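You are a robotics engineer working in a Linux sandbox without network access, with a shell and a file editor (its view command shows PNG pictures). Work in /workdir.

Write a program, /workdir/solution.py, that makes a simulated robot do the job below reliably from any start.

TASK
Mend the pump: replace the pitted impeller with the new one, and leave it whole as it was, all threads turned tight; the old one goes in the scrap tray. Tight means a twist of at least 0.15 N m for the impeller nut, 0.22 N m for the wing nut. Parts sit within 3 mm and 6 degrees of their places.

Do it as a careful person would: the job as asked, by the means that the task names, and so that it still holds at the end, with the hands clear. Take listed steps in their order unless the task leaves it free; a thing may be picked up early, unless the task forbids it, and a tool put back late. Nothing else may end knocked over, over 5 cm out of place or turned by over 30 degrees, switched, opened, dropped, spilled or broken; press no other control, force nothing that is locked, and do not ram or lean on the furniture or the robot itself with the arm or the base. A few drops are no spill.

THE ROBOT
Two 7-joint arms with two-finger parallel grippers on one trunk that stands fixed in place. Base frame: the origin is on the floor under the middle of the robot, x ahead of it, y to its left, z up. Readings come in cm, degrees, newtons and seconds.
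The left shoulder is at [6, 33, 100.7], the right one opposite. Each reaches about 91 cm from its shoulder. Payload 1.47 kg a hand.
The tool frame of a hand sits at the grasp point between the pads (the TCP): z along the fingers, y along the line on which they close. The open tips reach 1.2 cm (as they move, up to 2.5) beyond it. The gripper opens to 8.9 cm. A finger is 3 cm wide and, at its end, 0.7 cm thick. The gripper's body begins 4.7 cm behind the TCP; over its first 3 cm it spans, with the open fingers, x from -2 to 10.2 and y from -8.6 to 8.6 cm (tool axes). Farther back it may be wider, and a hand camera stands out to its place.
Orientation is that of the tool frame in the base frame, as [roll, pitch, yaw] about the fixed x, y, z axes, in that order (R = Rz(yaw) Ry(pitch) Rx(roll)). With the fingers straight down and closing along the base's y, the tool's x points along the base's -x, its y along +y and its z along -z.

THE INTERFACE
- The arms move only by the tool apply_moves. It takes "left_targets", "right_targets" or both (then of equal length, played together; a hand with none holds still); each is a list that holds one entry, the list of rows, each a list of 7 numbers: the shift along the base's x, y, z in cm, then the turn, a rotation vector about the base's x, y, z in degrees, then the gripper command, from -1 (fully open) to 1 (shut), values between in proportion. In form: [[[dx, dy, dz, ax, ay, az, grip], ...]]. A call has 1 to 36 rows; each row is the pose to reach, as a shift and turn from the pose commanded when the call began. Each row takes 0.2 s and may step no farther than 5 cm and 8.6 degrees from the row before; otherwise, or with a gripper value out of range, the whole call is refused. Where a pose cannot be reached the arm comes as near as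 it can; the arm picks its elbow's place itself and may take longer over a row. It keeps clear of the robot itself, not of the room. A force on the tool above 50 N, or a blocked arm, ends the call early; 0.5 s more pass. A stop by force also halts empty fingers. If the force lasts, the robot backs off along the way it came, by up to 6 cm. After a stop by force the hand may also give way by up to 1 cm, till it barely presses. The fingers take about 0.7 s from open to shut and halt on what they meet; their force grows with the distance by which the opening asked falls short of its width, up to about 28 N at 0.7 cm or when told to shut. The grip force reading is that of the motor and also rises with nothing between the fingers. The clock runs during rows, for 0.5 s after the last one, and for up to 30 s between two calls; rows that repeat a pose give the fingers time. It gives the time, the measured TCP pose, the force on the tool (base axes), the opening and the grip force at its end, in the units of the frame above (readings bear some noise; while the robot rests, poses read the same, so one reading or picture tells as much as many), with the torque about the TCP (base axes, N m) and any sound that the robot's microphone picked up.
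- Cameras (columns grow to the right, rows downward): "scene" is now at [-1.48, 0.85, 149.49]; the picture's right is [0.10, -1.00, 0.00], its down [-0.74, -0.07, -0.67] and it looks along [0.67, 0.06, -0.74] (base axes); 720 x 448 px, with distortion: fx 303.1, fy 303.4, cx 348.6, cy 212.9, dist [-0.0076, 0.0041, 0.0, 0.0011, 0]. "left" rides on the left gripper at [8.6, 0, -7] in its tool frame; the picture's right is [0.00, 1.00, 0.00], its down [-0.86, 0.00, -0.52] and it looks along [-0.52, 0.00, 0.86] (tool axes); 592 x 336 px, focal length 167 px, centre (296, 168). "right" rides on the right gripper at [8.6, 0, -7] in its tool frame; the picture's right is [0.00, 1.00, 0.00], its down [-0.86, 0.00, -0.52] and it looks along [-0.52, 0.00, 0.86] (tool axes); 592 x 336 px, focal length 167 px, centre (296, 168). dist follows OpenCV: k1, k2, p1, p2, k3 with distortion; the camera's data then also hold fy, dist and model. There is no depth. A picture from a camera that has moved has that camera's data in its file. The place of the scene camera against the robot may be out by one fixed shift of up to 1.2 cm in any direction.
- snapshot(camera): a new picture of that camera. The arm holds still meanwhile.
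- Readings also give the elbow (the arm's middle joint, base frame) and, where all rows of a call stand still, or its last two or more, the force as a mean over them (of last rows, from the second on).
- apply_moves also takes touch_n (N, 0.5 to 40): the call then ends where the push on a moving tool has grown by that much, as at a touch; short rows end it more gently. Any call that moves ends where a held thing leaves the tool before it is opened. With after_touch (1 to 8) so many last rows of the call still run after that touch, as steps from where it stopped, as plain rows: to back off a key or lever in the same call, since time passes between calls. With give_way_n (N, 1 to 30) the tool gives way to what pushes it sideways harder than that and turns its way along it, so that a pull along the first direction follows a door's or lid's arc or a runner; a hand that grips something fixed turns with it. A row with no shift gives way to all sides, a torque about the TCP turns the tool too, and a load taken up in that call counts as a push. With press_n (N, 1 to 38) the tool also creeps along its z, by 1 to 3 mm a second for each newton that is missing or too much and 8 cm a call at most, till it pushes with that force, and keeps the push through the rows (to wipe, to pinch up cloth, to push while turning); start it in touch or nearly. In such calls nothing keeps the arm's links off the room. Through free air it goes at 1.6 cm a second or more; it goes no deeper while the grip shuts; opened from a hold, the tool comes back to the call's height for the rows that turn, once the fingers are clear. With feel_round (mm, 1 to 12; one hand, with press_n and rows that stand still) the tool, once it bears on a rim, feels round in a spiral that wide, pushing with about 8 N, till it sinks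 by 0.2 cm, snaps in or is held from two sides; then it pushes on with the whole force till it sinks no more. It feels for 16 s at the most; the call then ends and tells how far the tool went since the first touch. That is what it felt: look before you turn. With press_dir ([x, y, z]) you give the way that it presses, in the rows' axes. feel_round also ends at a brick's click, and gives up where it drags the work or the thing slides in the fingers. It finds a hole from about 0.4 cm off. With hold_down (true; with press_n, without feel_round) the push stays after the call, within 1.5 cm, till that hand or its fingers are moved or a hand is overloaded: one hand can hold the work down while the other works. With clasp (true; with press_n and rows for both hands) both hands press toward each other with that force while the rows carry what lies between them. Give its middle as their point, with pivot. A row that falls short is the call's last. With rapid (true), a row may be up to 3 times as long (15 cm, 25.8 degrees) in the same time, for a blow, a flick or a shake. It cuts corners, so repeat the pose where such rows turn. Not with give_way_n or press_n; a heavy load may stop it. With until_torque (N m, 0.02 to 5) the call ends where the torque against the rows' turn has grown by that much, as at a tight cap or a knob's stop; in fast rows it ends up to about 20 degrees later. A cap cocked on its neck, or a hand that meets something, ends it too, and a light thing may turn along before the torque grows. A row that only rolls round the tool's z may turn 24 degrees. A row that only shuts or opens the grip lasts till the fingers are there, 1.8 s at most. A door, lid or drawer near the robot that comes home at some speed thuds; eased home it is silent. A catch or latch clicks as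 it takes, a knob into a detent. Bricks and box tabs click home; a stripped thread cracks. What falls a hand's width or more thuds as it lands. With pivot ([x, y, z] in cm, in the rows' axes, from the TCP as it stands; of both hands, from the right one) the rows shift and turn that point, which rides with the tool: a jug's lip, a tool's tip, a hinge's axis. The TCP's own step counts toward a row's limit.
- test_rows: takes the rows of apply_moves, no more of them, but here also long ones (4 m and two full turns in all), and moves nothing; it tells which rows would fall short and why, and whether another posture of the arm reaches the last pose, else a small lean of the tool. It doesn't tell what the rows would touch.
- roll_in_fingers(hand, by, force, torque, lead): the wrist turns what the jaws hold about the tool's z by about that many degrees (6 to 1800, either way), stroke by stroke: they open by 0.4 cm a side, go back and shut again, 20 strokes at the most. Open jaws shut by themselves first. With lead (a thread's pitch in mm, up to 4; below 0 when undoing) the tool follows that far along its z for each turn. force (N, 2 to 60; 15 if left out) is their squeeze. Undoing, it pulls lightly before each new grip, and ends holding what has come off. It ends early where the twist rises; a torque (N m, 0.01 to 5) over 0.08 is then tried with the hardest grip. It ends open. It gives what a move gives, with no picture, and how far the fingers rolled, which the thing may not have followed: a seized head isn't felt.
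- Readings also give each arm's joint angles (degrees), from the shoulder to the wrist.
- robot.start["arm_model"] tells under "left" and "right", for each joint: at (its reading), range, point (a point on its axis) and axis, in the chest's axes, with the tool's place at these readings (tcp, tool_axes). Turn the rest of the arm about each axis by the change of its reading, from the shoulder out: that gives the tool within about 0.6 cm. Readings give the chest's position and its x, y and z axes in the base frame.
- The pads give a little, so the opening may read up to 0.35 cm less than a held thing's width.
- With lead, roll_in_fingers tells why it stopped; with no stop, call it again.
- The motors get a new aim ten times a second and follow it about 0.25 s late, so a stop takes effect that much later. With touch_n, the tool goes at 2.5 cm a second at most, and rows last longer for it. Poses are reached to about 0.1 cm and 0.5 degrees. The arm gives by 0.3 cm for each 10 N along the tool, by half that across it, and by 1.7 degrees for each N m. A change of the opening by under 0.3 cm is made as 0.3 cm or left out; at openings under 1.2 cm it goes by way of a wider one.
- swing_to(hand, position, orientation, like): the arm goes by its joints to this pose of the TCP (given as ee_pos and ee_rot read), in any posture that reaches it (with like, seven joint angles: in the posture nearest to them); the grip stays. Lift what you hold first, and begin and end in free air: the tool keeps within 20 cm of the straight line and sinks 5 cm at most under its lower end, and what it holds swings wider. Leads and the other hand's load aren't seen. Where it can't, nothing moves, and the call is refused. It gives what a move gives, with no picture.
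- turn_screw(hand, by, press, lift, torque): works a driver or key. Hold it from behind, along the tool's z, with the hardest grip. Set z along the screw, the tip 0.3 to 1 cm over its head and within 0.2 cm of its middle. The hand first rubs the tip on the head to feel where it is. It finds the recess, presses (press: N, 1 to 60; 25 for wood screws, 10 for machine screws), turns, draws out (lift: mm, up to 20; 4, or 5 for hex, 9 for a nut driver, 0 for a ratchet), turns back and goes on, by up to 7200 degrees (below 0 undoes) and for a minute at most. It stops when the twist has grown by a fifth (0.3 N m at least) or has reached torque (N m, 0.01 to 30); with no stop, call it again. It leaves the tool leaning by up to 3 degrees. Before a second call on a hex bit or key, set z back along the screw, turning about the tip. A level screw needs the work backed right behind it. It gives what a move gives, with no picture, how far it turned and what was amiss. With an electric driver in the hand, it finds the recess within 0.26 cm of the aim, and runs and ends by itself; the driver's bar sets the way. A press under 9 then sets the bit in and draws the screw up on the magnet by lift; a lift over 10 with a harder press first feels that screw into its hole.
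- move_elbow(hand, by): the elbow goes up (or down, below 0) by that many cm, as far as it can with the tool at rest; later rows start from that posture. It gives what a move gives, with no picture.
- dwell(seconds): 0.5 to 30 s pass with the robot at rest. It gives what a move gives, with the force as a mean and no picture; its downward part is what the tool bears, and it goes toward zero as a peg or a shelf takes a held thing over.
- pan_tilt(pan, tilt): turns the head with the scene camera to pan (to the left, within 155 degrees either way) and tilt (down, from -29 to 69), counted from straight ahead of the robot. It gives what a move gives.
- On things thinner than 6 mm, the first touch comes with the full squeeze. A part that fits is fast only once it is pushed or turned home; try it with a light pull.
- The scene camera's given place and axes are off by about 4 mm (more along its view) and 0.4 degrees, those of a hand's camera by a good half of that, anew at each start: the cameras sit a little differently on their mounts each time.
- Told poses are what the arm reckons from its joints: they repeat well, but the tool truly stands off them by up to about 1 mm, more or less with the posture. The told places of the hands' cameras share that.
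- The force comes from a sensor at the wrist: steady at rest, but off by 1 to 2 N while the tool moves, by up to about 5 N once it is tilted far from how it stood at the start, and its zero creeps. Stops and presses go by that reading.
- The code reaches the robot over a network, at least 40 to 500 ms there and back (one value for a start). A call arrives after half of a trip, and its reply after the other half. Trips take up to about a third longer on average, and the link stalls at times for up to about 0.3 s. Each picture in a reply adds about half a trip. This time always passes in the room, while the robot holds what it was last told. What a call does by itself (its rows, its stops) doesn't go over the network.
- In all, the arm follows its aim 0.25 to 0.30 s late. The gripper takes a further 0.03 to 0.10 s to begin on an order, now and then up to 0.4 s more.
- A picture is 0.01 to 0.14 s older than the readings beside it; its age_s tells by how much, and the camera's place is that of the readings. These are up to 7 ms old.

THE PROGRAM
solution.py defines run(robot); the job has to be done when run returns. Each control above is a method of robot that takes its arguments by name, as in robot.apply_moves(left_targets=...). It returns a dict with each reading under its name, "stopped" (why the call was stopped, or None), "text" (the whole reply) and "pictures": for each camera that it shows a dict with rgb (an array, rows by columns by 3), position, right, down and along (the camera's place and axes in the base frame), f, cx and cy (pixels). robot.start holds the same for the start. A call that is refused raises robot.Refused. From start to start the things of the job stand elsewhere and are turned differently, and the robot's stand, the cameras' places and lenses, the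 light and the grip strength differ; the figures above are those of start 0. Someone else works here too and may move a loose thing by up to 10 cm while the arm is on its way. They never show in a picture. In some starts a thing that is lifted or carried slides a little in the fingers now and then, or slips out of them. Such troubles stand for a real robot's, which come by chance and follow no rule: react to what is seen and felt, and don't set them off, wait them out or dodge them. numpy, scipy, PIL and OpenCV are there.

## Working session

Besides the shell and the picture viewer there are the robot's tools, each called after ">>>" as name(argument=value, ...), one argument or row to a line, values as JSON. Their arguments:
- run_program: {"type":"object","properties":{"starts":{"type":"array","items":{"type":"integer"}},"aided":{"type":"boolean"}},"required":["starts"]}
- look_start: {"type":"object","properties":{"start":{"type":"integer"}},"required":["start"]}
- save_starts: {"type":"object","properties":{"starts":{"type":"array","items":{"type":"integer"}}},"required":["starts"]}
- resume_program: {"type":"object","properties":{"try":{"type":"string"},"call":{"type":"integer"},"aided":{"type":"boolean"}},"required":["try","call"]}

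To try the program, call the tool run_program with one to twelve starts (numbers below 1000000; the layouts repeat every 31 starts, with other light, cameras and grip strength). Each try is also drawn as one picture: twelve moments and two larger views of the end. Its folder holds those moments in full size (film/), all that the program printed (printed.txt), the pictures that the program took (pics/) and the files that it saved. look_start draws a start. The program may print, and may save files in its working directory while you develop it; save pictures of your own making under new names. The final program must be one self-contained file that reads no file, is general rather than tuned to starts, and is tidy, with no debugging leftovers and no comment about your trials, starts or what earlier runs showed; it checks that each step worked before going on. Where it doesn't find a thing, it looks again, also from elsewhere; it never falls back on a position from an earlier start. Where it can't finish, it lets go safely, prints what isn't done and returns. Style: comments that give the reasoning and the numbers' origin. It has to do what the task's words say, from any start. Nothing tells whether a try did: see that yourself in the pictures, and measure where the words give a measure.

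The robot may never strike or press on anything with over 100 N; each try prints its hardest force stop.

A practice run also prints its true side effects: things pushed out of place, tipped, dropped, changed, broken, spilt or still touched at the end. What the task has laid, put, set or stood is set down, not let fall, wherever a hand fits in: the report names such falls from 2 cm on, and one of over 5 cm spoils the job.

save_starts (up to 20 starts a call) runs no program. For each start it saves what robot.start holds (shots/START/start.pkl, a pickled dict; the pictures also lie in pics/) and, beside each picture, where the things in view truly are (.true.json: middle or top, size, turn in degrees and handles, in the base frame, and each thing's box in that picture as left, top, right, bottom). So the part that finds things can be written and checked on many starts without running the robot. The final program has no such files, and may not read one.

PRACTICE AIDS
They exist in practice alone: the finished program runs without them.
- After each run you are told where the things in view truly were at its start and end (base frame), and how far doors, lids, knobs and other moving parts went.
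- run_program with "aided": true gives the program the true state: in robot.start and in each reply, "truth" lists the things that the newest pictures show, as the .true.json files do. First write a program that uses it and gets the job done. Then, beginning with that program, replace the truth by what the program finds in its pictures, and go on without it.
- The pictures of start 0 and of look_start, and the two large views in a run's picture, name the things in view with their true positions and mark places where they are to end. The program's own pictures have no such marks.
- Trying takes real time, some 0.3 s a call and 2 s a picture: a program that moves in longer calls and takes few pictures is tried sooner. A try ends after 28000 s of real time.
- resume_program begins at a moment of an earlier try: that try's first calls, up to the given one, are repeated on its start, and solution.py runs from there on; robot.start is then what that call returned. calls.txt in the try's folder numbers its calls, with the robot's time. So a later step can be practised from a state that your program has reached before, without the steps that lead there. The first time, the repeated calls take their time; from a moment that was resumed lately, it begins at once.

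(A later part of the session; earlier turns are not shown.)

```bash
cd /workdir; ls; ls src dev runs | head -100; wc -l src/*; cat build.sh; diff -r src /tmp/src_022 | head -200
```

```text
build.sh
dev
lib0.py
m.png
m2.png
mont.py
pics
runs
shots
solution.py
src
start0
summ.py
dev:
dims.py
drops.py
e2.py
e3.py
env.py
hook.py
imp.pkl
lg.sh
mounts.pkl
moved.py
shapes0.py
sub.py
t1.py
t10.py
t11.py
t12.py
t13.py
t14.py
t15.py
t16.py
t2.py
t20.pkl
t20.py
t21.py
t22.py
t23.py
t24.py
t25.py
t3.py
t4.py
t5.py
t6.py
t7.py
t8.py
t9.py
vz.py

runs:
003_start0
004_start0
005_start0
006_start0
007_start0
007_start4
008_start0
009_start0
010_start0
011_start0
012_start0
013_start0
014_start0
014_start1
014_start4
015_start0
015_start1
015_start6
016_start1
017_start0
017_start1
017_start4
017_start6
018_start10
018_start11
018_start12
018_start13
018_start14
018_start2
018_start3
018_start4
018_start5
018_start7
018_start8
018_start9
019_start5
020_start5
021_start5
022_start15
022_start16
022_start17
022_start18
022_start19
022_start20
022_start21
022_start22
022_start23
022_start24
022_start25
022_start26
023_start1
023_start10
023_start13
023_start27
023_start28
023_start29
023_start3
023_start30
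023_start4
023_start5
023_start6
   15 src/1_head.py
  144 src/2_models.py
  366 src/3_vision.py
  216 src/4_motion.py
  653 src/5_job.py
 1394 total
#!/bin/bash
# build.sh [debug [python line to append]]
cd /workdir; cat src/[1-9]_*.py > solution.py; [ "$1" = debug ] && cat dev/hook.py >> solution.py; [ -n "$2" ] && echo "$2" >> solution.py
python3 -m pyflakes solution.py 2>/dev/null; python3 -c "import ast;ast.parse(open('/workdir/solution.py').read())"; wc -l solution.py
diff -r src/2_models.py /tmp/src_022/2_models.py
73,76c73
< # The nut has a collar at its foot. Standing, its bright side mirrors the bench, so that only its upper
< # part has an outline to rely on.
< WHOLE_NUT = Shape("steel", [cylinder(0.8, 0, 0.4), cylinder(1.06, 0.4, 1.58)],
<                   [circle(0.42, 1.58), circle(0.42, 0)[::-1]], level=1, period=0)
---
> # The nut's bright side mirrors the bench, so only its upper part has an outline to rely on.
78d74
< UPTURNED_NUT = Shape("steel", [cylinder(1.06, 0.85, 1.18), cylinder(0.8, 1.18, 1.58)], NUT.holes, level=1.3, period=0)
118,139d113
<         self.upright, self.tilt = self, 0
<         self.postures = []  # how it may lie after a fall
< 
<     def may_lie(self, shape, grip, opening, *leans):
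<         """Add postures, each given as (spin, tilt): the shape spun about its axis, then leaned toward +x.
< 
<         Each is a part of its own, whose origin lies under the point of its axis at the height grip,
<         level with its lowest corner. Fingers that close along y take it across its axis.
<         """
<         for spin, tilt in leans:
<             turn = Rotation.from_euler("zy", [spin, tilt], degrees=True)
<             middle = turn.apply(grip * UP)
<             origin = np.append(middle[:2], turn.apply(np.vstack(shape.solids))[:, 2].min())
<             # A hole's corners run counterclockwise, seen from outside.
<             holes = [turn.apply(hole) - origin for hole in shape.holes]
<             holes = [hole for hole in holes if cv2.contourArea(np.float32(hole[:, :2]), True) > 0.25]
<             posture = copy.copy(self)
<             posture.shape = Shape(shape.colour, [turn.apply(solid) - origin for solid in shape.solids], holes,
<                                   level=shape.level, period=360 if tilt % 180 else shape.period)
<             posture.tilt, posture.opening, posture.bite = tilt, opening, max(0.2, middle[2] - origin[2] - 0.7)
<             posture.grip_yaw = 0 if 30 < tilt < 180 else None
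<             self.postures.append(posture)
diff -r src/3_vision.py /tmp/src_022/3_vision.py
158c158
< def match(views, shape, near, radius, avoid=()):
---
> def match(view, shape, near, radius, avoid=()):
170,171c170,171
<     maps = [[view.from_above(image, near, level, half, step)
<              for image in (view.clear, view.clear * (2 * view.colour(shape.colour) - 1))] for view in views]
---
>     clear = view.from_above(view.clear, near, level, half, step)
>     votes = view.from_above(view.clear * (2 * view.colour(shape.colour) - 1), near, level, half, step)
179a180,183
>         inner = np.zeros((2 * margin + 1,) * 2, np.uint8)
>         for solid in shape.solids:
>             fill(inner, (view.onto_level(placed(solid, pose), level) - near[:2])[:, ::-1] / step + margin)
>         outer = cv2.dilate(inner, cv2.getStructuringElement(cv2.MORPH_ELLIPSE, (2 * band + 1,) * 2)) - inner
181,189c185,188
<         for view, (clear, votes) in zip(views, maps):
<             inner = np.zeros((2 * margin + 1,) * 2, np.uint8)
<             for solid in shape.solids:
<                 fill(inner, (view.onto_level(placed(solid, pose), level) - near[:2])[:, ::-1] / step + margin)
<             outer = cv2.dilate(inner, cv2.getStructuringElement(cv2.MORPH_ELLIPSE, (2 * band + 1,) * 2)) - inner
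<             for sign, zone in ((0.5, inner), (-0.5, outer)):
<                 zone = np.float32(zone / max(1, zone.sum()))
<                 seen = np.maximum(cv2.matchTemplate(clear, zone, cv2.TM_CCORR), 0.45)
<                 scores = scores + sign * cv2.matchTemplate(votes, zone, cv2.TM_CCORR) / seen / len(views)
---
>         for sign, zone in ((0.5, inner), (-0.5, outer)):
>             zone = np.float32(zone / max(1, zone.sum()))
>             seen = cv2.matchTemplate(clear, zone, cv2.TM_CCORR)
>             scores = scores + sign * cv2.matchTemplate(votes, zone, cv2.TM_CCORR) / np.maximum(seen, 0.45)
diff -r src/5_job.py /tmp/src_022/5_job.py
30,36d29
<         for nut in self.wing_nuts:
<             nut.may_lie(WING_NUT, 1.2, 5.4, (0, 0), (90, 97))
<         self.cover.may_lie(COVER, 2.4, 6.2, (0, 0), *[(spin, tilt) for spin in (0, 45, 90, 135) for tilt in (9, 18)])
<         self.nut.may_lie(NUT, 1, 3.6, (0, 0))
<         self.nut.may_lie(WHOLE_NUT, 0.9, 3.6, (0, 45), (0, 90), (0, 135), (0, 180))
<         for impeller in self.old, self.new:
<             impeller.may_lie(impeller.shape, 1.94, 4.2, (0, 0), (0, 14), (0, 28))
189c182
<             score, pose = match([view], TRAY, middle, 50)
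---
>             score, pose = match(view, TRAY, middle, 50)
192c185
<                 score, pose = match([view], NEW_IMPELLER, middle, 50)
---
>                 score, pose = match(view, NEW_IMPELLER, middle, 50)
205c198
<         _, pose = max((match([view], COVER, np.array([*place, self.bench + PUMP_HEIGHT + up, 90]), 8)
---
>         _, pose = max((match(view, COVER, np.array([*place, self.bench + PUMP_HEIGHT + up, 90]), 8)
270,271c263,264
<             _, near = match([view], part.shape, near, radius)
<         score, pose = match([view], part.shape, near, 1.5)
---
>             _, near = match(view, part.shape, near, radius)
>         score, pose = match(view, part.shape, near, 1.5)
283c276
<             score, pose = match([view], part.shape, near, 0.1)
---
>             score, pose = match(view, part.shape, near, 0.1)
327c320
<             _, pose = match([view], part.shape, np.array([*self.pump[:2], self.bench, yaw]), 40, avoid)
---
>             _, pose = match(view, part.shape, np.array([*self.pump[:2], self.bench, yaw]), 40, avoid)
378c371
<         score, tray = match([view], TRAY, self.tray, 14)
---
>         score, tray = match(view, TRAY, self.tray, 14)
513c506
<             score, pose = match([view], TRAY, self.tray, 14)
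---
>             score, pose = match(view, TRAY, self.tray, 14)
515c508
<                 score, pose = match([self.overview()], TRAY, self.tray, 40)
---
>                 score, pose = match(self.overview(), TRAY, self.tray, 40)
```

```bash
cd /workdir; cat src/1_head.py src/2_models.py
```

```text
"""Replace the pitted impeller of the coolant pump with the new one.

The order is that of the leaflet: wing nuts, cover, impeller nut and old impeller come off; the new
impeller, its nut, the cover and the wing nuts go on. Parts wait on the bench in between.

Lengths are in cm, angles in degrees, all in the robot's base frame. A pose is (x, y, z, yaw) of the
middle of a part's foot.
"""
import copy

import cv2
import numpy as np
from scipy.optimize import least_squares
from scipy.spatial.transform import Rotation


# ----------------------------------------------------------------------------------------------
# Geometry helpers and the shapes of the parts
# ----------------------------------------------------------------------------------------------

UP = np.array([0.0, 0.0, 1.0])


def wrap(angle, period=360.0):
    """The angle brought within half a period of zero."""
    return (angle + period / 2) % period - period / 2


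def heading(angle):
    return np.array([np.cos(np.radians(angle)), np.sin(np.radians(angle))])


def distance(a, b):
    """Distance on the bench, heights aside."""
    return float(np.hypot(a[0] - b[0], a[1] - b[1]))


def placed(points, pose):
    """Points of a part's own frame in the base frame."""
    c, s = heading(pose[3])
    return np.asarray(points) @ np.array([[c, s, 0], [-s, c, 0], [0, 0, 1]]) + pose[:3]


def finger_reach(opening):
    """How far the fingertips stand beyond the TCP: they swing on 5.5 cm links."""
    return np.sqrt(5.467 ** 2 - (opening / 2 - 0.935) ** 2) - 3.0


def circle(radius, z, x=0.0, corners=48, start=0.0):
    return np.array([[x, 0, z] + radius * np.append(heading(start + 360 * i / corners), 0)
                     for i in range(corners)])


def cylinder(radius, foot, top, x=0.0):
    return np.vstack([circle(radius, foot, x), circle(radius, top, x)])


def box(xs, ys, zs):
    return np.array([[x, y, z] for x in xs for y in ys for z in zs], float)


class Shape:
    """A part as the cameras and the fingers meet it.

    solids: convex bodies (as their corners) whose joint outline is the part's outline.
    holes: rims on its top that are dark inside.
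    level: the height over its foot at which most of its outline lies.
    period: the turn after which its outline repeats (0: it is round).
    """

    def __init__(self, colour, solids, holes, level, period):
        self.colour, self.solids, self.holes = colour, solids, holes
        self.level, self.period = level, period
        corners = np.vstack(solids)
        self.radius = float(np.hypot(corners[:, 0], corners[:, 1]).max())
        self.height = float(corners[:, 2].max())


# The sizes below were measured in close pictures of the parts; rounded edges count as a little less.
STUD_SPAN = 6.8
WING = np.array([[x, y, z] for y in (-0.17, 0.17)
                 for x, z in ((0.6, 0.25), (0.96, 0.25), (1.88, 1.3), (1.82, 2.04), (1.56, 2.2), (0.6, 1.24))])
WING_NUT = Shape("brass", [np.vstack([circle(0.8, 0), circle(0.68, 1.27)]), WING, WING * [-1, 1, 1]],
                 [circle(0.41, 1.27)], level=1.2, period=180)
COVER = Shape("steel", [np.vstack([cylinder(5.36, 0.43, 0.88), cylinder(1.17, 0.43, 0.88, STUD_SPAN),
                                   cylinder(1.17, 0.43, 0.88, -STUD_SPAN)]), cylinder(2.1, 0.88, 3.55)],
              [circle(1.5, 3.54)], level=0.9, period=180)
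# The nut has a collar at its foot. Standing, its bright side mirrors the bench, so that only its upper
# part has an outline to rely on.
WHOLE_NUT = Shape("steel", [cylinder(0.8, 0, 0.4), cylinder(1.06, 0.4, 1.58)],
                  [circle(0.42, 1.58), circle(0.42, 0)[::-1]], level=1, period=0)
NUT = Shape("steel", [cylinder(1.06, 1.2, 1.58)], [circle(0.42, 1.58)], level=1.5, period=0)
UPTURNED_NUT = Shape("steel", [cylinder(1.06, 0.85, 1.18), cylinder(0.8, 1.18, 1.58)], NUT.holes, level=1.3, period=0)
NEW_IMPELLER, OLD_IMPELLER = (
    Shape(colour, [cylinder(3.78, 0, 0.23), cylinder(1.08, 0.23, 2.55)],
          [circle(0.585, 2.52, corners=6, start=30)], level=0.2, period=0) for colour in ("brass", "rust"))
TRAY = Shape("red", [box((-7.9, 7.9), (-6.4, 6.4), (0, 3))], [], level=2, period=180)
TRAY_FLOOR = 0.4
TRAY_RIM = np.vstack([box((-8, 8), np.linspace(-6.5, 6.5, 11), (3,)), box(np.linspace(-8, 8, 13), (-6.5, 6.5), (3,))])

# The pump's pose is that of its cover. It stands this high over the bench; the boss is its top.
PUMP_HEIGHT = 7.4
BOSS_TOP = 3.6
STUD_TOP = 1.75
# The pump's body: housing, ears, the spout or the junction box on either side, and the foot plate.
PUMP_SOLIDS = [cylinder(5.6, -PUMP_HEIGHT, 0.5), box((-8.7, 8.7), (-1.2, 1.2), (-1, 0.5)),
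               box((-STUD_SPAN, STUD_SPAN), (-0.4, 0.4), (0, STUD_TOP)), box((-3.2, 3.2), (-7.9, 7.9), (-3, -0.2)),
               box((-6.2, 6.2), (-6.2, 6.2), (-PUMP_HEIGHT, -6.2))]
# Points on its upper side, for keeping clear.
PUMP_BODY = np.vstack([circle(5.6, 0.5), box(np.linspace(-8.7, 8.7, 13), (-1.2, 1.2), (0.5,)),
                       box((-STUD_SPAN, 0, STUD_SPAN), (0,), (STUD_TOP,)),
                       box(np.linspace(-3.2, 3.2, 5), (-7.9, -6.7, 6.7, 7.9), (-0.2,)),
                       box(np.linspace(-6.2, 6.2, 9), np.linspace(-6.2, 6.2, 9), (-6.2,))])
# Both threads are right-handed M8 x 1.25: a nut is free once its foot is about level with the tip.
LEAD = 0.125 / 360


class Part:
    """A part that is handled.

    seat: its pose on the pump, in the pump's frame.
    width: the opening read when it is held; opening: the one to come down on it with.
    bite: how high over its foot the fingertips end. That keeps them 0.2 cm or more off what it sits on.
    grip_yaw: the hand's yaw against the part's, give or take half a turn (None: any).
    thread: how far its foot rises before it is free; tight: the twist that the task asks for.
    """

    def __init__(self, name, shape, seat, width, opening, bite, grip_yaw=None, thread=0.0, tight=0.0):
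        self.name, self.shape, self.seat = name, shape, np.array(seat, float)
        self.width, self.opening, self.bite, self.grip_yaw = width, opening, bite, grip_yaw
        self.thread, self.tight = thread, tight
        self.pose = None  # where it was last seen or let go
        self.upright, self.tilt = self, 0
        self.postures = []  # how it may lie after a fall

    def may_lie(self, shape, grip, opening, *leans):
        """Add postures, each given as (spin, tilt): the shape spun about its axis, then leaned toward +x.

        Each is a part of its own, whose origin lies under the point of its axis at the height grip,
        level with its lowest corner. Fingers that close along y take it across its axis.
        """
        for spin, tilt in leans:
            turn = Rotation.from_euler("zy", [spin, tilt], degrees=True)
            middle = turn.apply(grip * UP)
            origin = np.append(middle[:2], turn.apply(np.vstack(shape.solids))[:, 2].min())
            # A hole's corners run counterclockwise, seen from outside.
            holes = [turn.apply(hole) - origin for hole in shape.holes]
            holes = [hole for hole in holes if cv2.contourArea(np.float32(hole[:, :2]), True) > 0.25]
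            posture = copy.copy(self)
            posture.shape = Shape(shape.colour, [turn.apply(solid) - origin for solid in shape.solids], holes,
                                  level=shape.level, period=360 if tilt % 180 else shape.period)
            posture.tilt, posture.opening, posture.bite = tilt, opening, max(0.2, middle[2] - origin[2] - 0.7)
            posture.grip_yaw = 0 if 30 < tilt < 180 else None
            self.postures.append(posture)

    def grasp_point(self, foot, rotation):
        """The TCP for taking it there. The corner of a tilted finger, 1.5 cm off its middle, dips."""
        along = rotation.apply(UP)
        return foot[:3] + UP * (self.bite + 1.5 * np.hypot(*along[:2])) - finger_reach(self.width) * along
```

```bash
cd /workdir; cat src/3_vision.py
```

```text
# ----------------------------------------------------------------------------------------------
# Seeing
# ----------------------------------------------------------------------------------------------

# Colours are told apart by u = log(R/G) and v = log(G/B), which shadows leave alone. The bench top
# fills most of every picture and serves as the colour card: each picture is balanced so that the
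# wood has its usual colour.
WOOD_U, WOOD_V = 0.22, 0.34


def ramp(x, zero, one):
    return np.clip((x - zero) / (one - zero), 0, 1)


def sample(image, pixels):
    """The image between its pixels, 0 outside of it."""
    pixels = np.float32(pixels)
    return cv2.remap(image, pixels[..., 0], pixels[..., 1], cv2.INTER_LINEAR)


def fill(mask, corners):
    hull = cv2.convexHull(np.float32(np.clip(corners, -1e4, 1e4)))
    cv2.fillConvexPoly(mask, np.int32(np.round(hull * 16)), 1, shift=4)


class View:
    """One picture with its camera.

    mount: the correction of the told camera, as a shift and a turn in the camera's own axes.
    hand: TCP, tool rotation and opening, if the camera rides on a hand that hides part of the view.
    """

    def __init__(self, picture, mount=np.zeros(6), hand=None):
        self.rgb = np.float32(picture["rgb"])
        self.told_place = np.array(picture["position"], float)
        self.told_axes = Rotation.from_matrix(
            np.array([picture["right"], picture["down"], picture["along"]], float).T).as_matrix()
        self.focal = np.array([picture["f"], picture.get("fy", picture["f"])], float)
        self.centre = np.array([picture["cx"], picture["cy"]], float)
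        self.lens = picture.get("dist")
        self.remount(mount)
        self.clear = self._unhidden(hand)
        self._balance()
        self._colours = {}

    def remount(self, mount):
        self.place = self.told_place + self.told_axes @ mount[:3]
        self.axes = self.told_axes @ Rotation.from_rotvec(mount[3:], degrees=True).as_matrix()

    def project(self, points):
        seen = (np.asarray(points, float) - self.place) @ self.axes
        xy = seen[..., :2] / np.maximum(seen[..., 2:], 0.05)
        if self.lens is not None:
            k1, k2, p1, p2, k3 = self.lens
            xy = np.clip(xy, -2, 2)
            x, y = xy[..., 0], xy[..., 1]
            r = x * x + y * y
            radial = 1 + r * (k1 + r * (k2 + r * k3))
            xy = np.stack([x * radial + 2 * p1 * x * y + p2 * (r + 2 * x * x),
                           y * radial + p1 * (r + 2 * y * y) + 2 * p2 * x * y], -1)
        return self.centre + self.focal * xy

    def _unhidden(self, hand):
        """1 where the picture shows the room, 0 on the hand's own fingers and body."""
        hidden = np.zeros(self.rgb.shape[:2], np.uint8)
        if hand is not None:
            tcp, rotation, opening = hand
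            pad, tip = opening / 2, finger_reach(opening)
            bodies = [box((-9, 2.3), (-9, 9), (-4.4, -5))]
            for side in (-1, 1):
                fingertip = box((-1.6, 1.6), side * np.array([pad - 0.1, pad + 0.9]), (tip + 0.1, tip - 4))
                finger = box((-1.7, 1.7), side * np.array([pad, pad + 1.6]), (tip - 1.4, tip - 6))
                knuckle = box((-2, 2), side * np.array([pad - 0.1, pad + 2.4]), (tip - 3.6,))
                root = box((-2, 2), side * np.array([1.5, pad + 5]), (-4.7,))
                bodies += [fingertip, finger, np.vstack([knuckle, root])]
            for body in bodies:
                fill(hidden, self.project(rotation.apply(body) + tcp))
        hidden[[0, 1, -2, -1], :] = hidden[:, [0, 1, -2, -1]] = 1
        return np.float32(1 - hidden)

    def without(self, things):
        """This view with some things, each given as (solids, pose), counted as hidden."""
        hidden = np.zeros(self.clear.shape, np.uint8)
        for solids, pose in things:
            for solid in solids:
                corners = placed(np.vstack([solid, solid - 0.5 * UP]), pose)
                if ((corners - self.place) @ self.axes[:, 2]).min() > 1:
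                    fill(hidden, self.project(corners))
        return self._limited(1 - cv2.dilate(hidden, np.ones((5, 5), np.uint8)))

    def of_bench(self):
        """This view with all beyond the bench counted as hidden: the floor is as grey as steel."""
        ground = np.uint8(np.maximum(self.colour("wood"), self.colour("red")) * self.clear > 0.5)
        ground = cv2.morphologyEx(ground, cv2.MORPH_OPEN, np.ones((3, 3), np.uint8))
        count, labels, stats, _ = cv2.connectedComponentsWithStats(ground)
        areas = stats[1:, cv2.CC_STAT_AREA]
        bench = np.zeros(ground.shape, np.uint8)
        if count > 1:
            fill(bench, np.argwhere(np.isin(labels, 1 + np.flatnonzero(areas > 0.01 * areas.max())))[:, ::-1])
        return self._limited(bench)

    def _limited(self, mask):
        view = copy.copy(self)
        view.clear = self.clear * mask
        return view

    def _balance(self):
        logs = np.log(cv2.GaussianBlur(self.rgb, (0, 0), 0.8) + 3)
        u, v = logs[..., 0] - logs[..., 1], logs[..., 1] - logs[..., 2]
        # The wood is the commonest brown; its colour is so even that the mode is sharp. Under a warm
        # cast grey things look brown too, so the deeper browns count for more.
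        brown = (self.clear > 0) & (abs(u - WOOD_U) < 0.17) & (abs(v - WOOD_V) < 0.19) & (logs[..., 1] > 3.5)
        wood = np.array([WOOD_U, WOOD_V, np.log(100)])
        if brown.sum() > 500:
            counts, us, vs = np.histogram2d(u[brown], v[brown], bins=34, weights=np.exp(5 * (u + v)[brown]))
            i, j = np.unravel_index(cv2.GaussianBlur(counts, (0, 0), 1).argmax(), counts.shape)
            brown &= (abs(u - us[i:i + 2].mean()) < 0.05) & (abs(v - vs[j:j + 2].mean()) < 0.06)
            wood = np.array([np.median(channel[brown]) for channel in (u, v, logs[..., 1])])
        self.u, self.v = np.float32(u - wood[0] + WOOD_U), np.float32(v - wood[1] + WOOD_V)
        self.light = np.float32(np.exp(logs[..., 1] - wood[2]))
        self.rgb = cv2.GaussianBlur(self.rgb, (0, 0), 0.6) / np.float32(np.exp(wood[2]))

    def colour(self, name):
        """How surely each pixel has that colour, from 0 to 1. Limits lie midway between colours."""
        if name not in self._colours:
            u, v, light = self.u, self.v, self.light
            tests = {
                "wood": lambda: [ramp(abs(u - WOOD_U), 0.1, 0.05), ramp(abs(v - WOOD_V), 0.14, 0.08),
                                 ramp(light, 0.3, 0.45)],
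                "steel": lambda: [ramp(u + 0.6 * v, 0.36, 0.22), ramp(u, -0.24, -0.12),
                                  ramp(v, -0.25, -0.1), ramp(light, 0.2, 0.35)],
                "brass": lambda: [ramp(v - 0.12 * np.minimum(1, 2 - light), 0.36, 0.62), ramp(u, -0.15, 0),
                                  ramp(u, 0.95, 0.75)],
                # Rust has the hue of the wood at 0.6 of its brightness. On a log scale that step is
                # the same in the light and in the hand's shadow.
                "rust": lambda: [ramp(np.log(light), 0, -1), ramp(u, -0.1, 0.03), ramp(u, 0.75, 0.55),
                                 ramp(v, 0.85, 0.65)],
                "red": lambda: [ramp(u, 0.5, 0.8), ramp(v, 0.55, 0.35)],
                "green": lambda: [ramp(u, -0.2, -0.4), ramp(v, 0.05, 0.2)],
                "blue": lambda: [ramp(u, -0.15, -0.35), ramp(v, -0.05, -0.2)],
            }[name]()
            self._colours[name] = np.float32(np.min(tests, axis=0))
        return self._colours[name]

    def from_above(self, image, middle, z, half, step):
        """The image as a map of the level z: rows run along x, columns along y."""
        offsets = step * np.arange(-round(half / step), round(half / step) + 1)
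        x, y = np.meshgrid(middle[0] + offsets, middle[1] + offsets, indexing="ij")
        return sample(image, self.project(np.stack([x, y, np.full_like(x, z)], -1)))

    def onto_level(self, points, z):
        """Where the sight lines through these points meet the level z."""
        rays = points - self.place
        return self.place[:2] + rays[:, :2] * ((z - self.place[2]) / np.minimum(rays[:, 2:], -0.5))


def match(views, shape, near, radius, avoid=()):
    """Search a level for a part, within radius of the pose near. Gives the score and the pose.

    The score is the share of the part's colour inside its outline less that in a band round it:
    1 for a clean sight. Hidden pixels count for neither. avoid lists (place, radius) to leave out.
    """
    step = max(0.06, shape.radius / 30, radius / 160)
    band = max(2, round(min(0.8, 0.45 * shape.radius) / step))
    margin = round((shape.radius + 1.5 * shape.height) / step) + band
    span = max(1, round(radius / step))
    level = near[2] + shape.level
    half = (span + margin) * step
    maps = [[view.from_above(image, near, level, half, step)
             for image in (view.clear, view.clear * (2 * view.colour(shape.colour) - 1))] for view in views]
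    offsets = step * np.arange(-span, span + 1)
    x, y = np.meshgrid(near[0] + offsets, near[1] + offsets, indexing="ij")
    outside = np.hypot(x - near[0], y - near[1]) > radius + step
    for place, clearing in avoid:
        outside |= np.hypot(x - place[0], y - place[1]) < clearing
    best = (-1.0, np.array(near, float))
    for yaw in near[3] + (np.arange(-0.5, 0.5, 1 / 24) * shape.period if shape.period else np.zeros(1)):
        pose = np.append(near[:3], yaw)
        scores = 0
        for view, (clear, votes) in zip(views, maps):
            inner = np.zeros((2 * margin + 1,) * 2, np.uint8)
            for solid in shape.solids:
                fill(inner, (view.onto_level(placed(solid, pose), level) - near[:2])[:, ::-1] / step + margin)
            outer = cv2.dilate(inner, cv2.getStructuringElement(cv2.MORPH_ELLIPSE, (2 * band + 1,) * 2)) - inner
            for sign, zone in ((0.5, inner), (-0.5, outer)):
                zone = np.float32(zone / max(1, zone.sum()))
                seen = np.maximum(cv2.matchTemplate(clear, zone, cv2.TM_CCORR), 0.45)
                scores = scores + sign * cv2.matchTemplate(votes, zone, cv2.TM_CCORR) / seen / len(views)
        scores[outside] = -1
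        i, j = np.unravel_index(scores.argmax(), scores.shape)
        if scores[i, j] > best[0]:
            best = (float(scores[i, j]), pose + [offsets[i], offsets[j], 0, 0])
    return best


def along_outline(view, corners, pose):
    """Points 1.5 px apart on the outline of a convex body, with the outward normals in the picture."""
    pixels = view.project(placed(corners, pose))
    order = cv2.convexHull(np.float32(pixels), returnPoints=False)[:, 0]
    order = np.append(order, order[0])
    sides = np.diff(pixels[order], axis=0)
    lengths = np.maximum(np.linalg.norm(sides, axis=1), 1e-6)
    ends = np.append(0, np.cumsum(lengths))
    spots = np.arange(0.5, ends[-1], max(1.5, ends[-1] / 400))
    k = np.searchsorted(ends, spots, side="right") - 1
    share = ((spots - ends[k]) / lengths[k])[:, None]
    points = corners[order[k]] * (1 - share) + corners[order[k + 1]] * share
    normals = sides[k][:, ::-1] * [1, -1] / lengths[k, None]
    normals *= np.sign(np.sum(normals * (pixels[order[k]] - pixels.mean(0)), axis=1))[:, None]
    return points, normals


def find_edges(view, shape, pose, reach):
    """Pair points on the part's outline and holes with the edges within reach (px) of them.

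    Gives the points in the part's frame, their normals, the edges' pixels and a weight for each.
    """
    steps = np.arange(-reach - 2, reach + 2.1, 0.5)
    covers = []
    for solid in shape.solids:
        covers.append(np.zeros(view.clear.shape, np.float32))
        fill(covers[-1], view.project(placed(solid, pose)))
    covered = np.sum(covers, axis=0)
    found = []
    for index, corners in enumerate(shape.solids + shape.holes):
        points, normals = along_outline(view, corners, pose)
        if not len(points):
            continue
        pixels = view.project(placed(points, pose))
        across = pixels[:, None] + steps[:, None] * normals[:, None]
        rgb = sample(view.rgb, across)
        slope = np.linalg.norm(rgb[:, 6:-2] - rgb[:, 2:-6], axis=2)
        if index < len(covers):
            visible = sample(covered - covers[index], (pixels + 1.5 * normals)[None])[0] < 0.1
            inside = sample(view.colour(shape.colour), across)
        else:
            visible = True
            inside = -np.log(rgb.sum(2) + 0.1)
        visible = visible & (sample(view.clear, pixels[:, None] + [[-1.5], [1.5]] * normals[:, None]).min(1) > 0.9)
        # The colour says which edge is the part's; the steepest slope says just where it lies.
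        drop = np.clip(inside[:, :-8] - inside[:, 8:], 0, 1)
        merit = slope * drop * np.exp(-0.5 * (steps[4:-4] / reach) ** 2)
        rows, k = np.arange(len(points)), merit.argmax(1)
        window = np.exp(-0.5 * (steps[4:-4] - steps[4:-4][k, None]) ** 2 / 1.2 ** 2) * slope ** 2
        shift = window @ steps[4:-4] / (window.sum(1) + 1e-9)
        weights = ramp(drop[rows, k], 0.2, 0.6) * ramp(slope[rows, k], 0.03, 0.12)
        found.append([part[visible] for part in (points, normals, pixels + shift[:, None] * normals, weights)])
    return [np.concatenate(parts) for parts in zip(*found)]


def fit(views, shape, pose, freedom, mount=None):
    """Fit a part's pose to the edges in one or more views. Gives pose, share of fitting edges, mount.

    freedom: how far x, y, z and yaw may be off. With mount, the camera's mount is fitted too; it
    is told to about 0.25 cm and 0.25 degrees.
    """
    start = np.append(pose, np.zeros(6) if mount is None else mount)
    prior = np.append(pose, np.zeros(6))
    spread = np.append(freedom, np.full(6, 0.0 if mount is None else 0.25))
    free = spread > 0
    state = start.copy()

    def misses(values, edges):
        state[free] = values
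        result = []
        for view, (points, normals, pixels, _) in zip(views, edges):
            if mount is not None:
                view.remount(state[4:])
            result.append(np.sum((view.project(placed(points, state[:4])) - pixels) * normals, axis=1))
        return np.concatenate(result)

    def costs(values, edges, weights, scale):
        miss = misses(values, edges)
        # Neighbouring edge points err alike, so each counts for little against the prior.
        return np.append(0.5 * weights * miss / np.sqrt(1 + abs(miss) / scale),
                         (values - prior[free]) / spread[free])

    for reach in (5, 3.5, 2.5, 2):
        edges = [find_edges(view, shape, state[:4], reach) for view in views]
        weights = np.concatenate([edge[3] for edge in edges])
        if weights.sum() < 8:
            return np.array(pose, float), 0.0, mount
        values = least_squares(costs, state[free], args=(edges, weights, reach / 8), max_nfev=12).x
        miss = misses(values, edges)
    return state[:4], float(np.mean((abs(miss) < 1) & (weights > 0.3))), state[4:]


def vane_yaw(views, pose):
    """The yaw of an impeller (it repeats every 60 degrees) and how well its vanes show, up to 6.

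    Each vane's top is lighter than the flank that faces the camera. The vanes lie a little
    behind the corners of the six-sided bore, and are swept back.
    """
    top = np.linspace([0.51, 1.5, 0.93], [0.72, 3.2, 0.93], 12)
    yaws = pose[3] + np.arange(-30, 30, 0.5)
    scores = np.zeros(len(yaws))
    for view in views:
        light = np.log(view.rgb[..., :2].sum(2) + 0.1)
        for i, yaw in enumerate(yaws):
            for vane in range(6):
                turned = np.append(pose[:3], yaw + 60 * vane)
                facing = np.sign((view.place - placed(top[6], turned))[:2] @ heading(turned[3]))
                pixels = view.project(placed([top, top + [0.17 * facing, 0, -0.48]], turned))
                upper, lower = sample(light, pixels)
                scores[i] += np.tanh(4 * np.mean((upper - lower) * sample(view.clear, pixels).min(0)))
    peak = yaws[scores.argmax()]
    offsets = wrap(yaws - peak, 60)
    weights = np.maximum(scores - 0.6 * scores.max(), 1e-9) * (abs(offsets) < 6)
    return peak + weights @ offsets / weights.sum(), scores.max() / len(views)


class BenchMap:
    """The bench from above, as the head's camera shows it. An earlier map fills in what an arm hides."""

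    MIDDLE, HALF, STEP = np.array([60.0, 0.0]), 65.0, 0.5

    def __init__(self, view, z, earlier=None):
        self.view, self.z = view, z
        offsets = np.arange(-self.HALF, self.HALF + 0.1, self.STEP)
        self.places = np.stack(np.meshgrid(offsets, offsets, indexing="ij"), -1) + self.MIDDLE
        # The bench's front face is of the same wood as its top, but much darker.
        bare = self.layer("wood") & (view.from_above(view.light, self.MIDDLE, z, self.HALF, self.STEP) > 0.68)
        count, labels, stats, _ = cv2.connectedComponentsWithStats(np.uint8(bare))
        self.bare = labels == 1 + np.argmax(stats[1:, cv2.CC_STAT_AREA]) if count > 1 else bare
        if earlier is not None:
            self.bare |= (earlier.bare > 0) & ~self.layer("red") & ~self.layer("brass")
        # Specks of a cell or two are stains.
        self.bare = cv2.morphologyEx(np.uint8(self.bare), cv2.MORPH_CLOSE, np.ones((3, 3), np.uint8))
        self._room = self.STEP * cv2.distanceTransform(self.bare, cv2.DIST_L2, 5)

    def layer(self, colour):
        return self.view.from_above(self.view.colour(colour), self.MIDDLE, self.z, self.HALF, self.STEP) > 0.5

    def room(self, places):
        """How far the bare bench extends round each of these places."""
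        cells = np.int32(np.round((places[..., :2] - self.MIDDLE + self.HALF) / self.STEP))
        cells = np.clip(cells, 0, len(self._room) - 1)
        return self._room[cells[..., 0], cells[..., 1]]

    def pumps(self):
        """Places that may be the pump, the likeliest first.

        It is green on a blue plate and has bench round it, which the leaflet's drawings have not.
        """
        green, blue = self.layer("green"), self.layer("blue")
        painted = cv2.morphologyEx(np.uint8(green | blue), cv2.MORPH_CLOSE, np.ones((5, 5), np.uint8))
        count, labels = cv2.connectedComponents(painted)
        found = []
        for label in range(1, count):
            blob = labels == label
            rim = (cv2.dilate(np.uint8(blob), np.ones((9, 9), np.uint8)) > 0) & ~blob
            score = min((blob & green).sum(), (blob & blue).sum()) * self.bare[rim].mean() * self.STEP ** 2
            if score > 2:
                found.append((score, self.places[blob].mean(0)))
        return [place for _, place in sorted(found, key=lambda entry: -entry[0])]

    def leaflet(self, pump):
        """Points on the leaflet: a white card that stands behind the pump and leans back by 20 degrees."""
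        x, y = np.moveaxis(self.places - pump[:2], -1, 0)
        # The pump's own top, as grey as the card, shows up to 16 cm behind its foot.
        white = self.layer("steel") & (x > 8) & (abs(y) < 32) & ((x > 17) | (abs(y) > 11))
        white = cv2.morphologyEx(np.uint8(white), cv2.MORPH_OPEN, np.ones((3, 3), np.uint8))
        columns = np.flatnonzero(white.any(0))[::3]
        feet = self.places[white.argmax(0)[columns], columns]
        return np.array([[x + 0.36 * up, y, self.z + up] for x, y in feet for up in range(0, 24, 2)]).reshape(-1, 3)
```

```bash
cd /workdir; cat src/4_motion.py
```

```text
# ----------------------------------------------------------------------------------------------
# Moving
# ----------------------------------------------------------------------------------------------

FULL_OPENING = 8.87
# The hand camera's told place and its right, down and along, in the tool frame.
CAMERA_PLACE = np.array([8.56, 0, -7.05])
CAMERA_AXES = np.array([[0, 1, 0], [-0.856, 0, -0.517], [-0.517, 0, 0.856]])


class Trouble(Exception):
    """A step did not work out; it may on another try."""


def tool_rotation(yaw, tilt=0.0):
    """Fingers down. At yaw 0 the camera is on the robot's side; a tilt swings the fingers toward it."""
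    return Rotation.from_euler("yz", [180 + tilt, yaw], degrees=True)


def grip_for(opening):
    return 1 - 2 * min(opening / FULL_OPENING, 1)


def clearance(tcp, rotation, opening, points):
    """The least distance from these points to the hand: its fingers, knuckles, body and wrist."""
    pad, tip = opening / 2, finger_reach(opening)
    lows = np.array([[-1.6, -pad - 1.6, -5], [-2, -pad - 4.5, -5], [-2, -8.6, -8], [-4.5, -8.6, -30]])
    highs = np.array([[1.6, pad + 1.6, tip], [2, pad + 4.5, tip - 3.6], [10.2, 8.6, -4.7], [11.5, 8.6, -7.7]])
    local = rotation.inv().apply(points - tcp)[:, None]
    return float(np.linalg.norm(local - np.clip(local, lows, highs), axis=2).min())


class Hand:
    """One arm with its gripper and camera."""

    def __init__(self, robot, side):
        self.robot, self.side, self.reading = robot, side, robot.start
        self.sign = 1 if side == "left" else -1
        self.shoulder = np.add(robot.start["chest position"], robot.start["arm_model"][side]["point"][0])
        # The camera's told place is steadier than the TCP's reading and stands a little off it.
        self.offsets = []
        # Rows count from the commanded pose, so that is kept track of.
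        self.aim, self.aim_rotation, self.grip = self.position, self.rotation, -1.0
        self.mount = np.zeros(6)
        self.zero = 0.0
        self.pump = None  # the pump's pose as this arm measures it; each arm errs in its own way
        self.part = None  # what it carries
        self.hold = None  # that part's foot in the tool frame, and its yaw against the hand's
        self.resting = False

    def read(self, name):
        return np.array(self.reading[f"{self.side}_{name}"], float)

    @property
    def position(self):
        return self.read("ee_pos") + (np.mean(self.offsets, axis=0) if self.offsets else 0)

    @property
    def rotation(self):
        return Rotation.from_euler("xyz", self.read("ee_rot"), degrees=True)

    @property
    def opening(self):
        return float(self.read("grip_width"))

    @property
    def pull(self):
        """How hard something holds the tool down. The sensor's zero creeps, so it is taken anew at each look."""
        return float(self.zero - self.read("force")[2])

    def bearing(self, place):
        return float(np.degrees(np.arctan2(place[1] - self.shoulder[1], place[0] - self.shoulder[0])))

    @property
    def yaw(self):
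        """The commanded yaw, unwrapped. The wrist can turn from 20 to 340 degrees past the bearing."""
        across = self.aim_rotation.apply([0, 1, 0])
        rough = self.bearing(self.aim) + 180 + self.sign * self.read("joint angles")[6]
        return rough + wrap(np.degrees(np.arctan2(-across[0], across[1])) - rough)

    @property
    def tilt(self):
        return float(np.degrees(np.arcsin(self.aim_rotation.apply([1, 0, 0])[2])))

    def yaws(self, place, yaw, period):
        """The yaws that the wrist can take at that place, whole periods from the given one."""
        least = self.bearing(place) + 20
        return np.arange(least + (yaw - least) % period, least + 320, period)

    def shortfall(self, tcp, rotation):
        """By how much that pose is out of reach, measured on the level.

        From the arm's model: the wrist's middle lies 24.7 cm behind the TCP and 7.6 cm toward the
        shoulder, and with the elbow still a little bent it gets 64.4 cm from the shoulder.
        """
        wrist = tcp - 24.7 * rotation.apply(UP) - self.shoulder
        return float(np.hypot(wrist[0], wrist[1]) - 7.6 - np.sqrt(max(64.4 ** 2 - wrist[2] ** 2, 0)))

    def play(self, rows, **stops):
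        """Run the rows and say why they stopped, if they did."""
        rows = np.array(rows, float)
        self.resting = False
        self.reading = self.robot.apply_moves(**{f"{self.side}_targets": [rows.tolist()]}, **stops)
        stopped, text = self.reading["stopped"] or "", self.reading["text"]
        self.grip = rows[-1, 6]
        fell_short = "out of reach" in text and np.linalg.norm(self.aim + rows[-1, :3] - self.position) > 0.5
        if "lies on the row's line" in text:
            way = rows[-1, :3] / max(np.linalg.norm(rows[-1, :3]), 1e-9)
            self.aim = self.aim + way * ((self.position - self.aim) @ way)
        elif stopped or "out of reach" in text or "press_n" in stops:
            self.aim, self.aim_rotation = self.position, self.rotation
        else:
            self.aim = self.aim + rows[-1, :3]
            self.aim_rotation = Rotation.from_rotvec(rows[-1, 3:6], degrees=True) * self.aim_rotation
        if self.part and ("left the tool" in stopped or self.opening < self.part.width - 0.5):
            self.part = None
            raise Trouble("it slipped out of the fingers")
        if stopped and not stops:
            raise Trouble(f"the arm {stopped}")
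        if fell_short and not stopped:
            raise Trouble("the arm fell short")
        return stopped

    def swing(self, place, yaw, tilt=0.0):
        """Go by the joints, to the posture with the elbow up and the whole arm in one upright plane."""
        rotation, bearing = tool_rotation(yaw, tilt), self.bearing(place)
        like = [-self.sign * bearing, 35, 0, 80, 0, 70, self.sign * (yaw - bearing - 180)]
        place = np.array(place, float)
        place[:2] -= max(0, self.shortfall(place, rotation)) * heading(bearing)
        self.resting = False
        self.reading = self.robot.swing_to(hand=self.side, position=place.tolist(), like=like,
                                           orientation=rotation.as_euler("xyz", degrees=True).tolist())
        self.aim, self.aim_rotation = self.position, self.rotation
        if self.reading["stopped"]:
            raise Trouble(f"the arm {self.reading['stopped']}")
        self.aim_rotation = rotation

    @property
    def wound(self):
        """Rolling the wrist makes the elbow wander sideways, which in the end takes a joint to its stop."""
        return abs(self.read("joint angles")[2]) > 60

    def glide(self, place=None, yaw=None, tilt=None):
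        """Go through free air in a straight line, easing in and out. What is out of reach is drawn in."""
        start = np.array([*self.aim, self.yaw, self.tilt])
        goal = np.array([*(self.aim if place is None else place), self.yaw if yaw is None else yaw,
                         self.tilt if tilt is None else tilt])
        askew = (tool_rotation(*start[3:]).inv() * self.aim_rotation).as_rotvec(degrees=True)
        way = goal - start
        # Easing makes the longest step 1.57 times the mean, which has to stay under 5 cm and 8.6 degrees.
        steps = max(np.linalg.norm(way[:3]) / 2.6, (np.linalg.norm(way[3:]) + np.linalg.norm(askew)) / 5.2, 1)
        calls = int(np.ceil(steps / 32))
        count = int(np.ceil(steps / calls))
        for call in range(calls):
            rows = []
            for share in (call + (1 - np.cos(np.pi * np.arange(1, count + 1) / count)) / 2) / calls:
                state = start + share * way
                rotation = tool_rotation(*state[3:]) * Rotation.from_rotvec((1 - share) * askew, degrees=True)
                tcp = state[:3]
                tcp[:2] -= max(0, self.shortfall(tcp, rotation)) * heading(self.bearing(tcp))
                rows.append([*(tcp - self.aim), *(rotation * self.aim_rotation.inv()).as_rotvec(degrees=True),
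                             self.grip])
            self.play(rows)

    def feel_to(self, z, force, step=0.25):
        """Go straight up or down to the height z. True if something stopped it with that force."""
        while abs(z - self.aim[2]) > 0.02:
            way = np.clip(z - self.aim[2], -36 * step, 36 * step)
            count = min(36, int(np.ceil(abs(way) / step)))
            if self.play([[0, 0, way * i / count, 0, 0, 0, self.grip] for i in range(1, count + 1)], touch_n=force):
                return True
            if abs(way) < 36 * step:
                break
        return False

    def roll(self, angle, rise=0.0, step=22.5):
        """Rows that roll the tool about the upright while it rises."""
        count = max(1, int(np.ceil(abs(angle) / step)))
        return [[0, 0, rise * i / count, 0, 0, angle * i / count, self.grip] for i in range(1, count + 1)]

    def feel_round(self):
        """Bear on a rim and circle until the held part sinks over what it has to go on."""
        self.play([[0, 0, 0, 0, 0, 0, self.grip]] * 3, press_n=8, feel_round=4)

    def open(self, opening):
        self.part = None
        if self.grip != grip_for(opening):
            self.play([[0, 0, 0, 0, 0, 0, grip_for(opening)]])

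    def close(self, part):
        self.play([[0, 0, 0, 0, 0, 0, 1]])
        self.check_grip(part)

    def check_grip(self, part):
        if abs(self.opening - part.width) > 0.25:
            raise Trouble(f"the fingers closed to {self.opening:.1f} cm, not to its {part.width:.1f}")

    def carry(self, part, pose):
        """Note that the part is held, and how. The fingers centre it on the line along which they close."""
        self.part = part
        self.hold = np.append(self.aim_rotation.inv().apply(pose[:3] - self.aim) * [1, 0, 1], pose[3] - self.yaw)

    def carried_pose(self):
        return np.append(self.aim + self.aim_rotation.apply(self.hold[:3]), self.yaw + self.hold[3])

    def look(self):
        """A picture from the hand's camera. The hand has to be free, since its place is taken from it."""
        picture = self.robot.snapshot(camera=self.side)["pictures"][self.side]
        rotation = Rotation.from_matrix(
            np.array([picture["right"], picture["down"], picture["along"]]).T @ CAMERA_AXES)
        self.aim = picture["position"] - rotation.apply(CAMERA_PLACE)
        self.offsets.append(self.aim - self.read("ee_pos"))
        self.zero = self.read("force")[2]
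        return View(picture, self.mount, (self.aim, rotation, self.opening))
```

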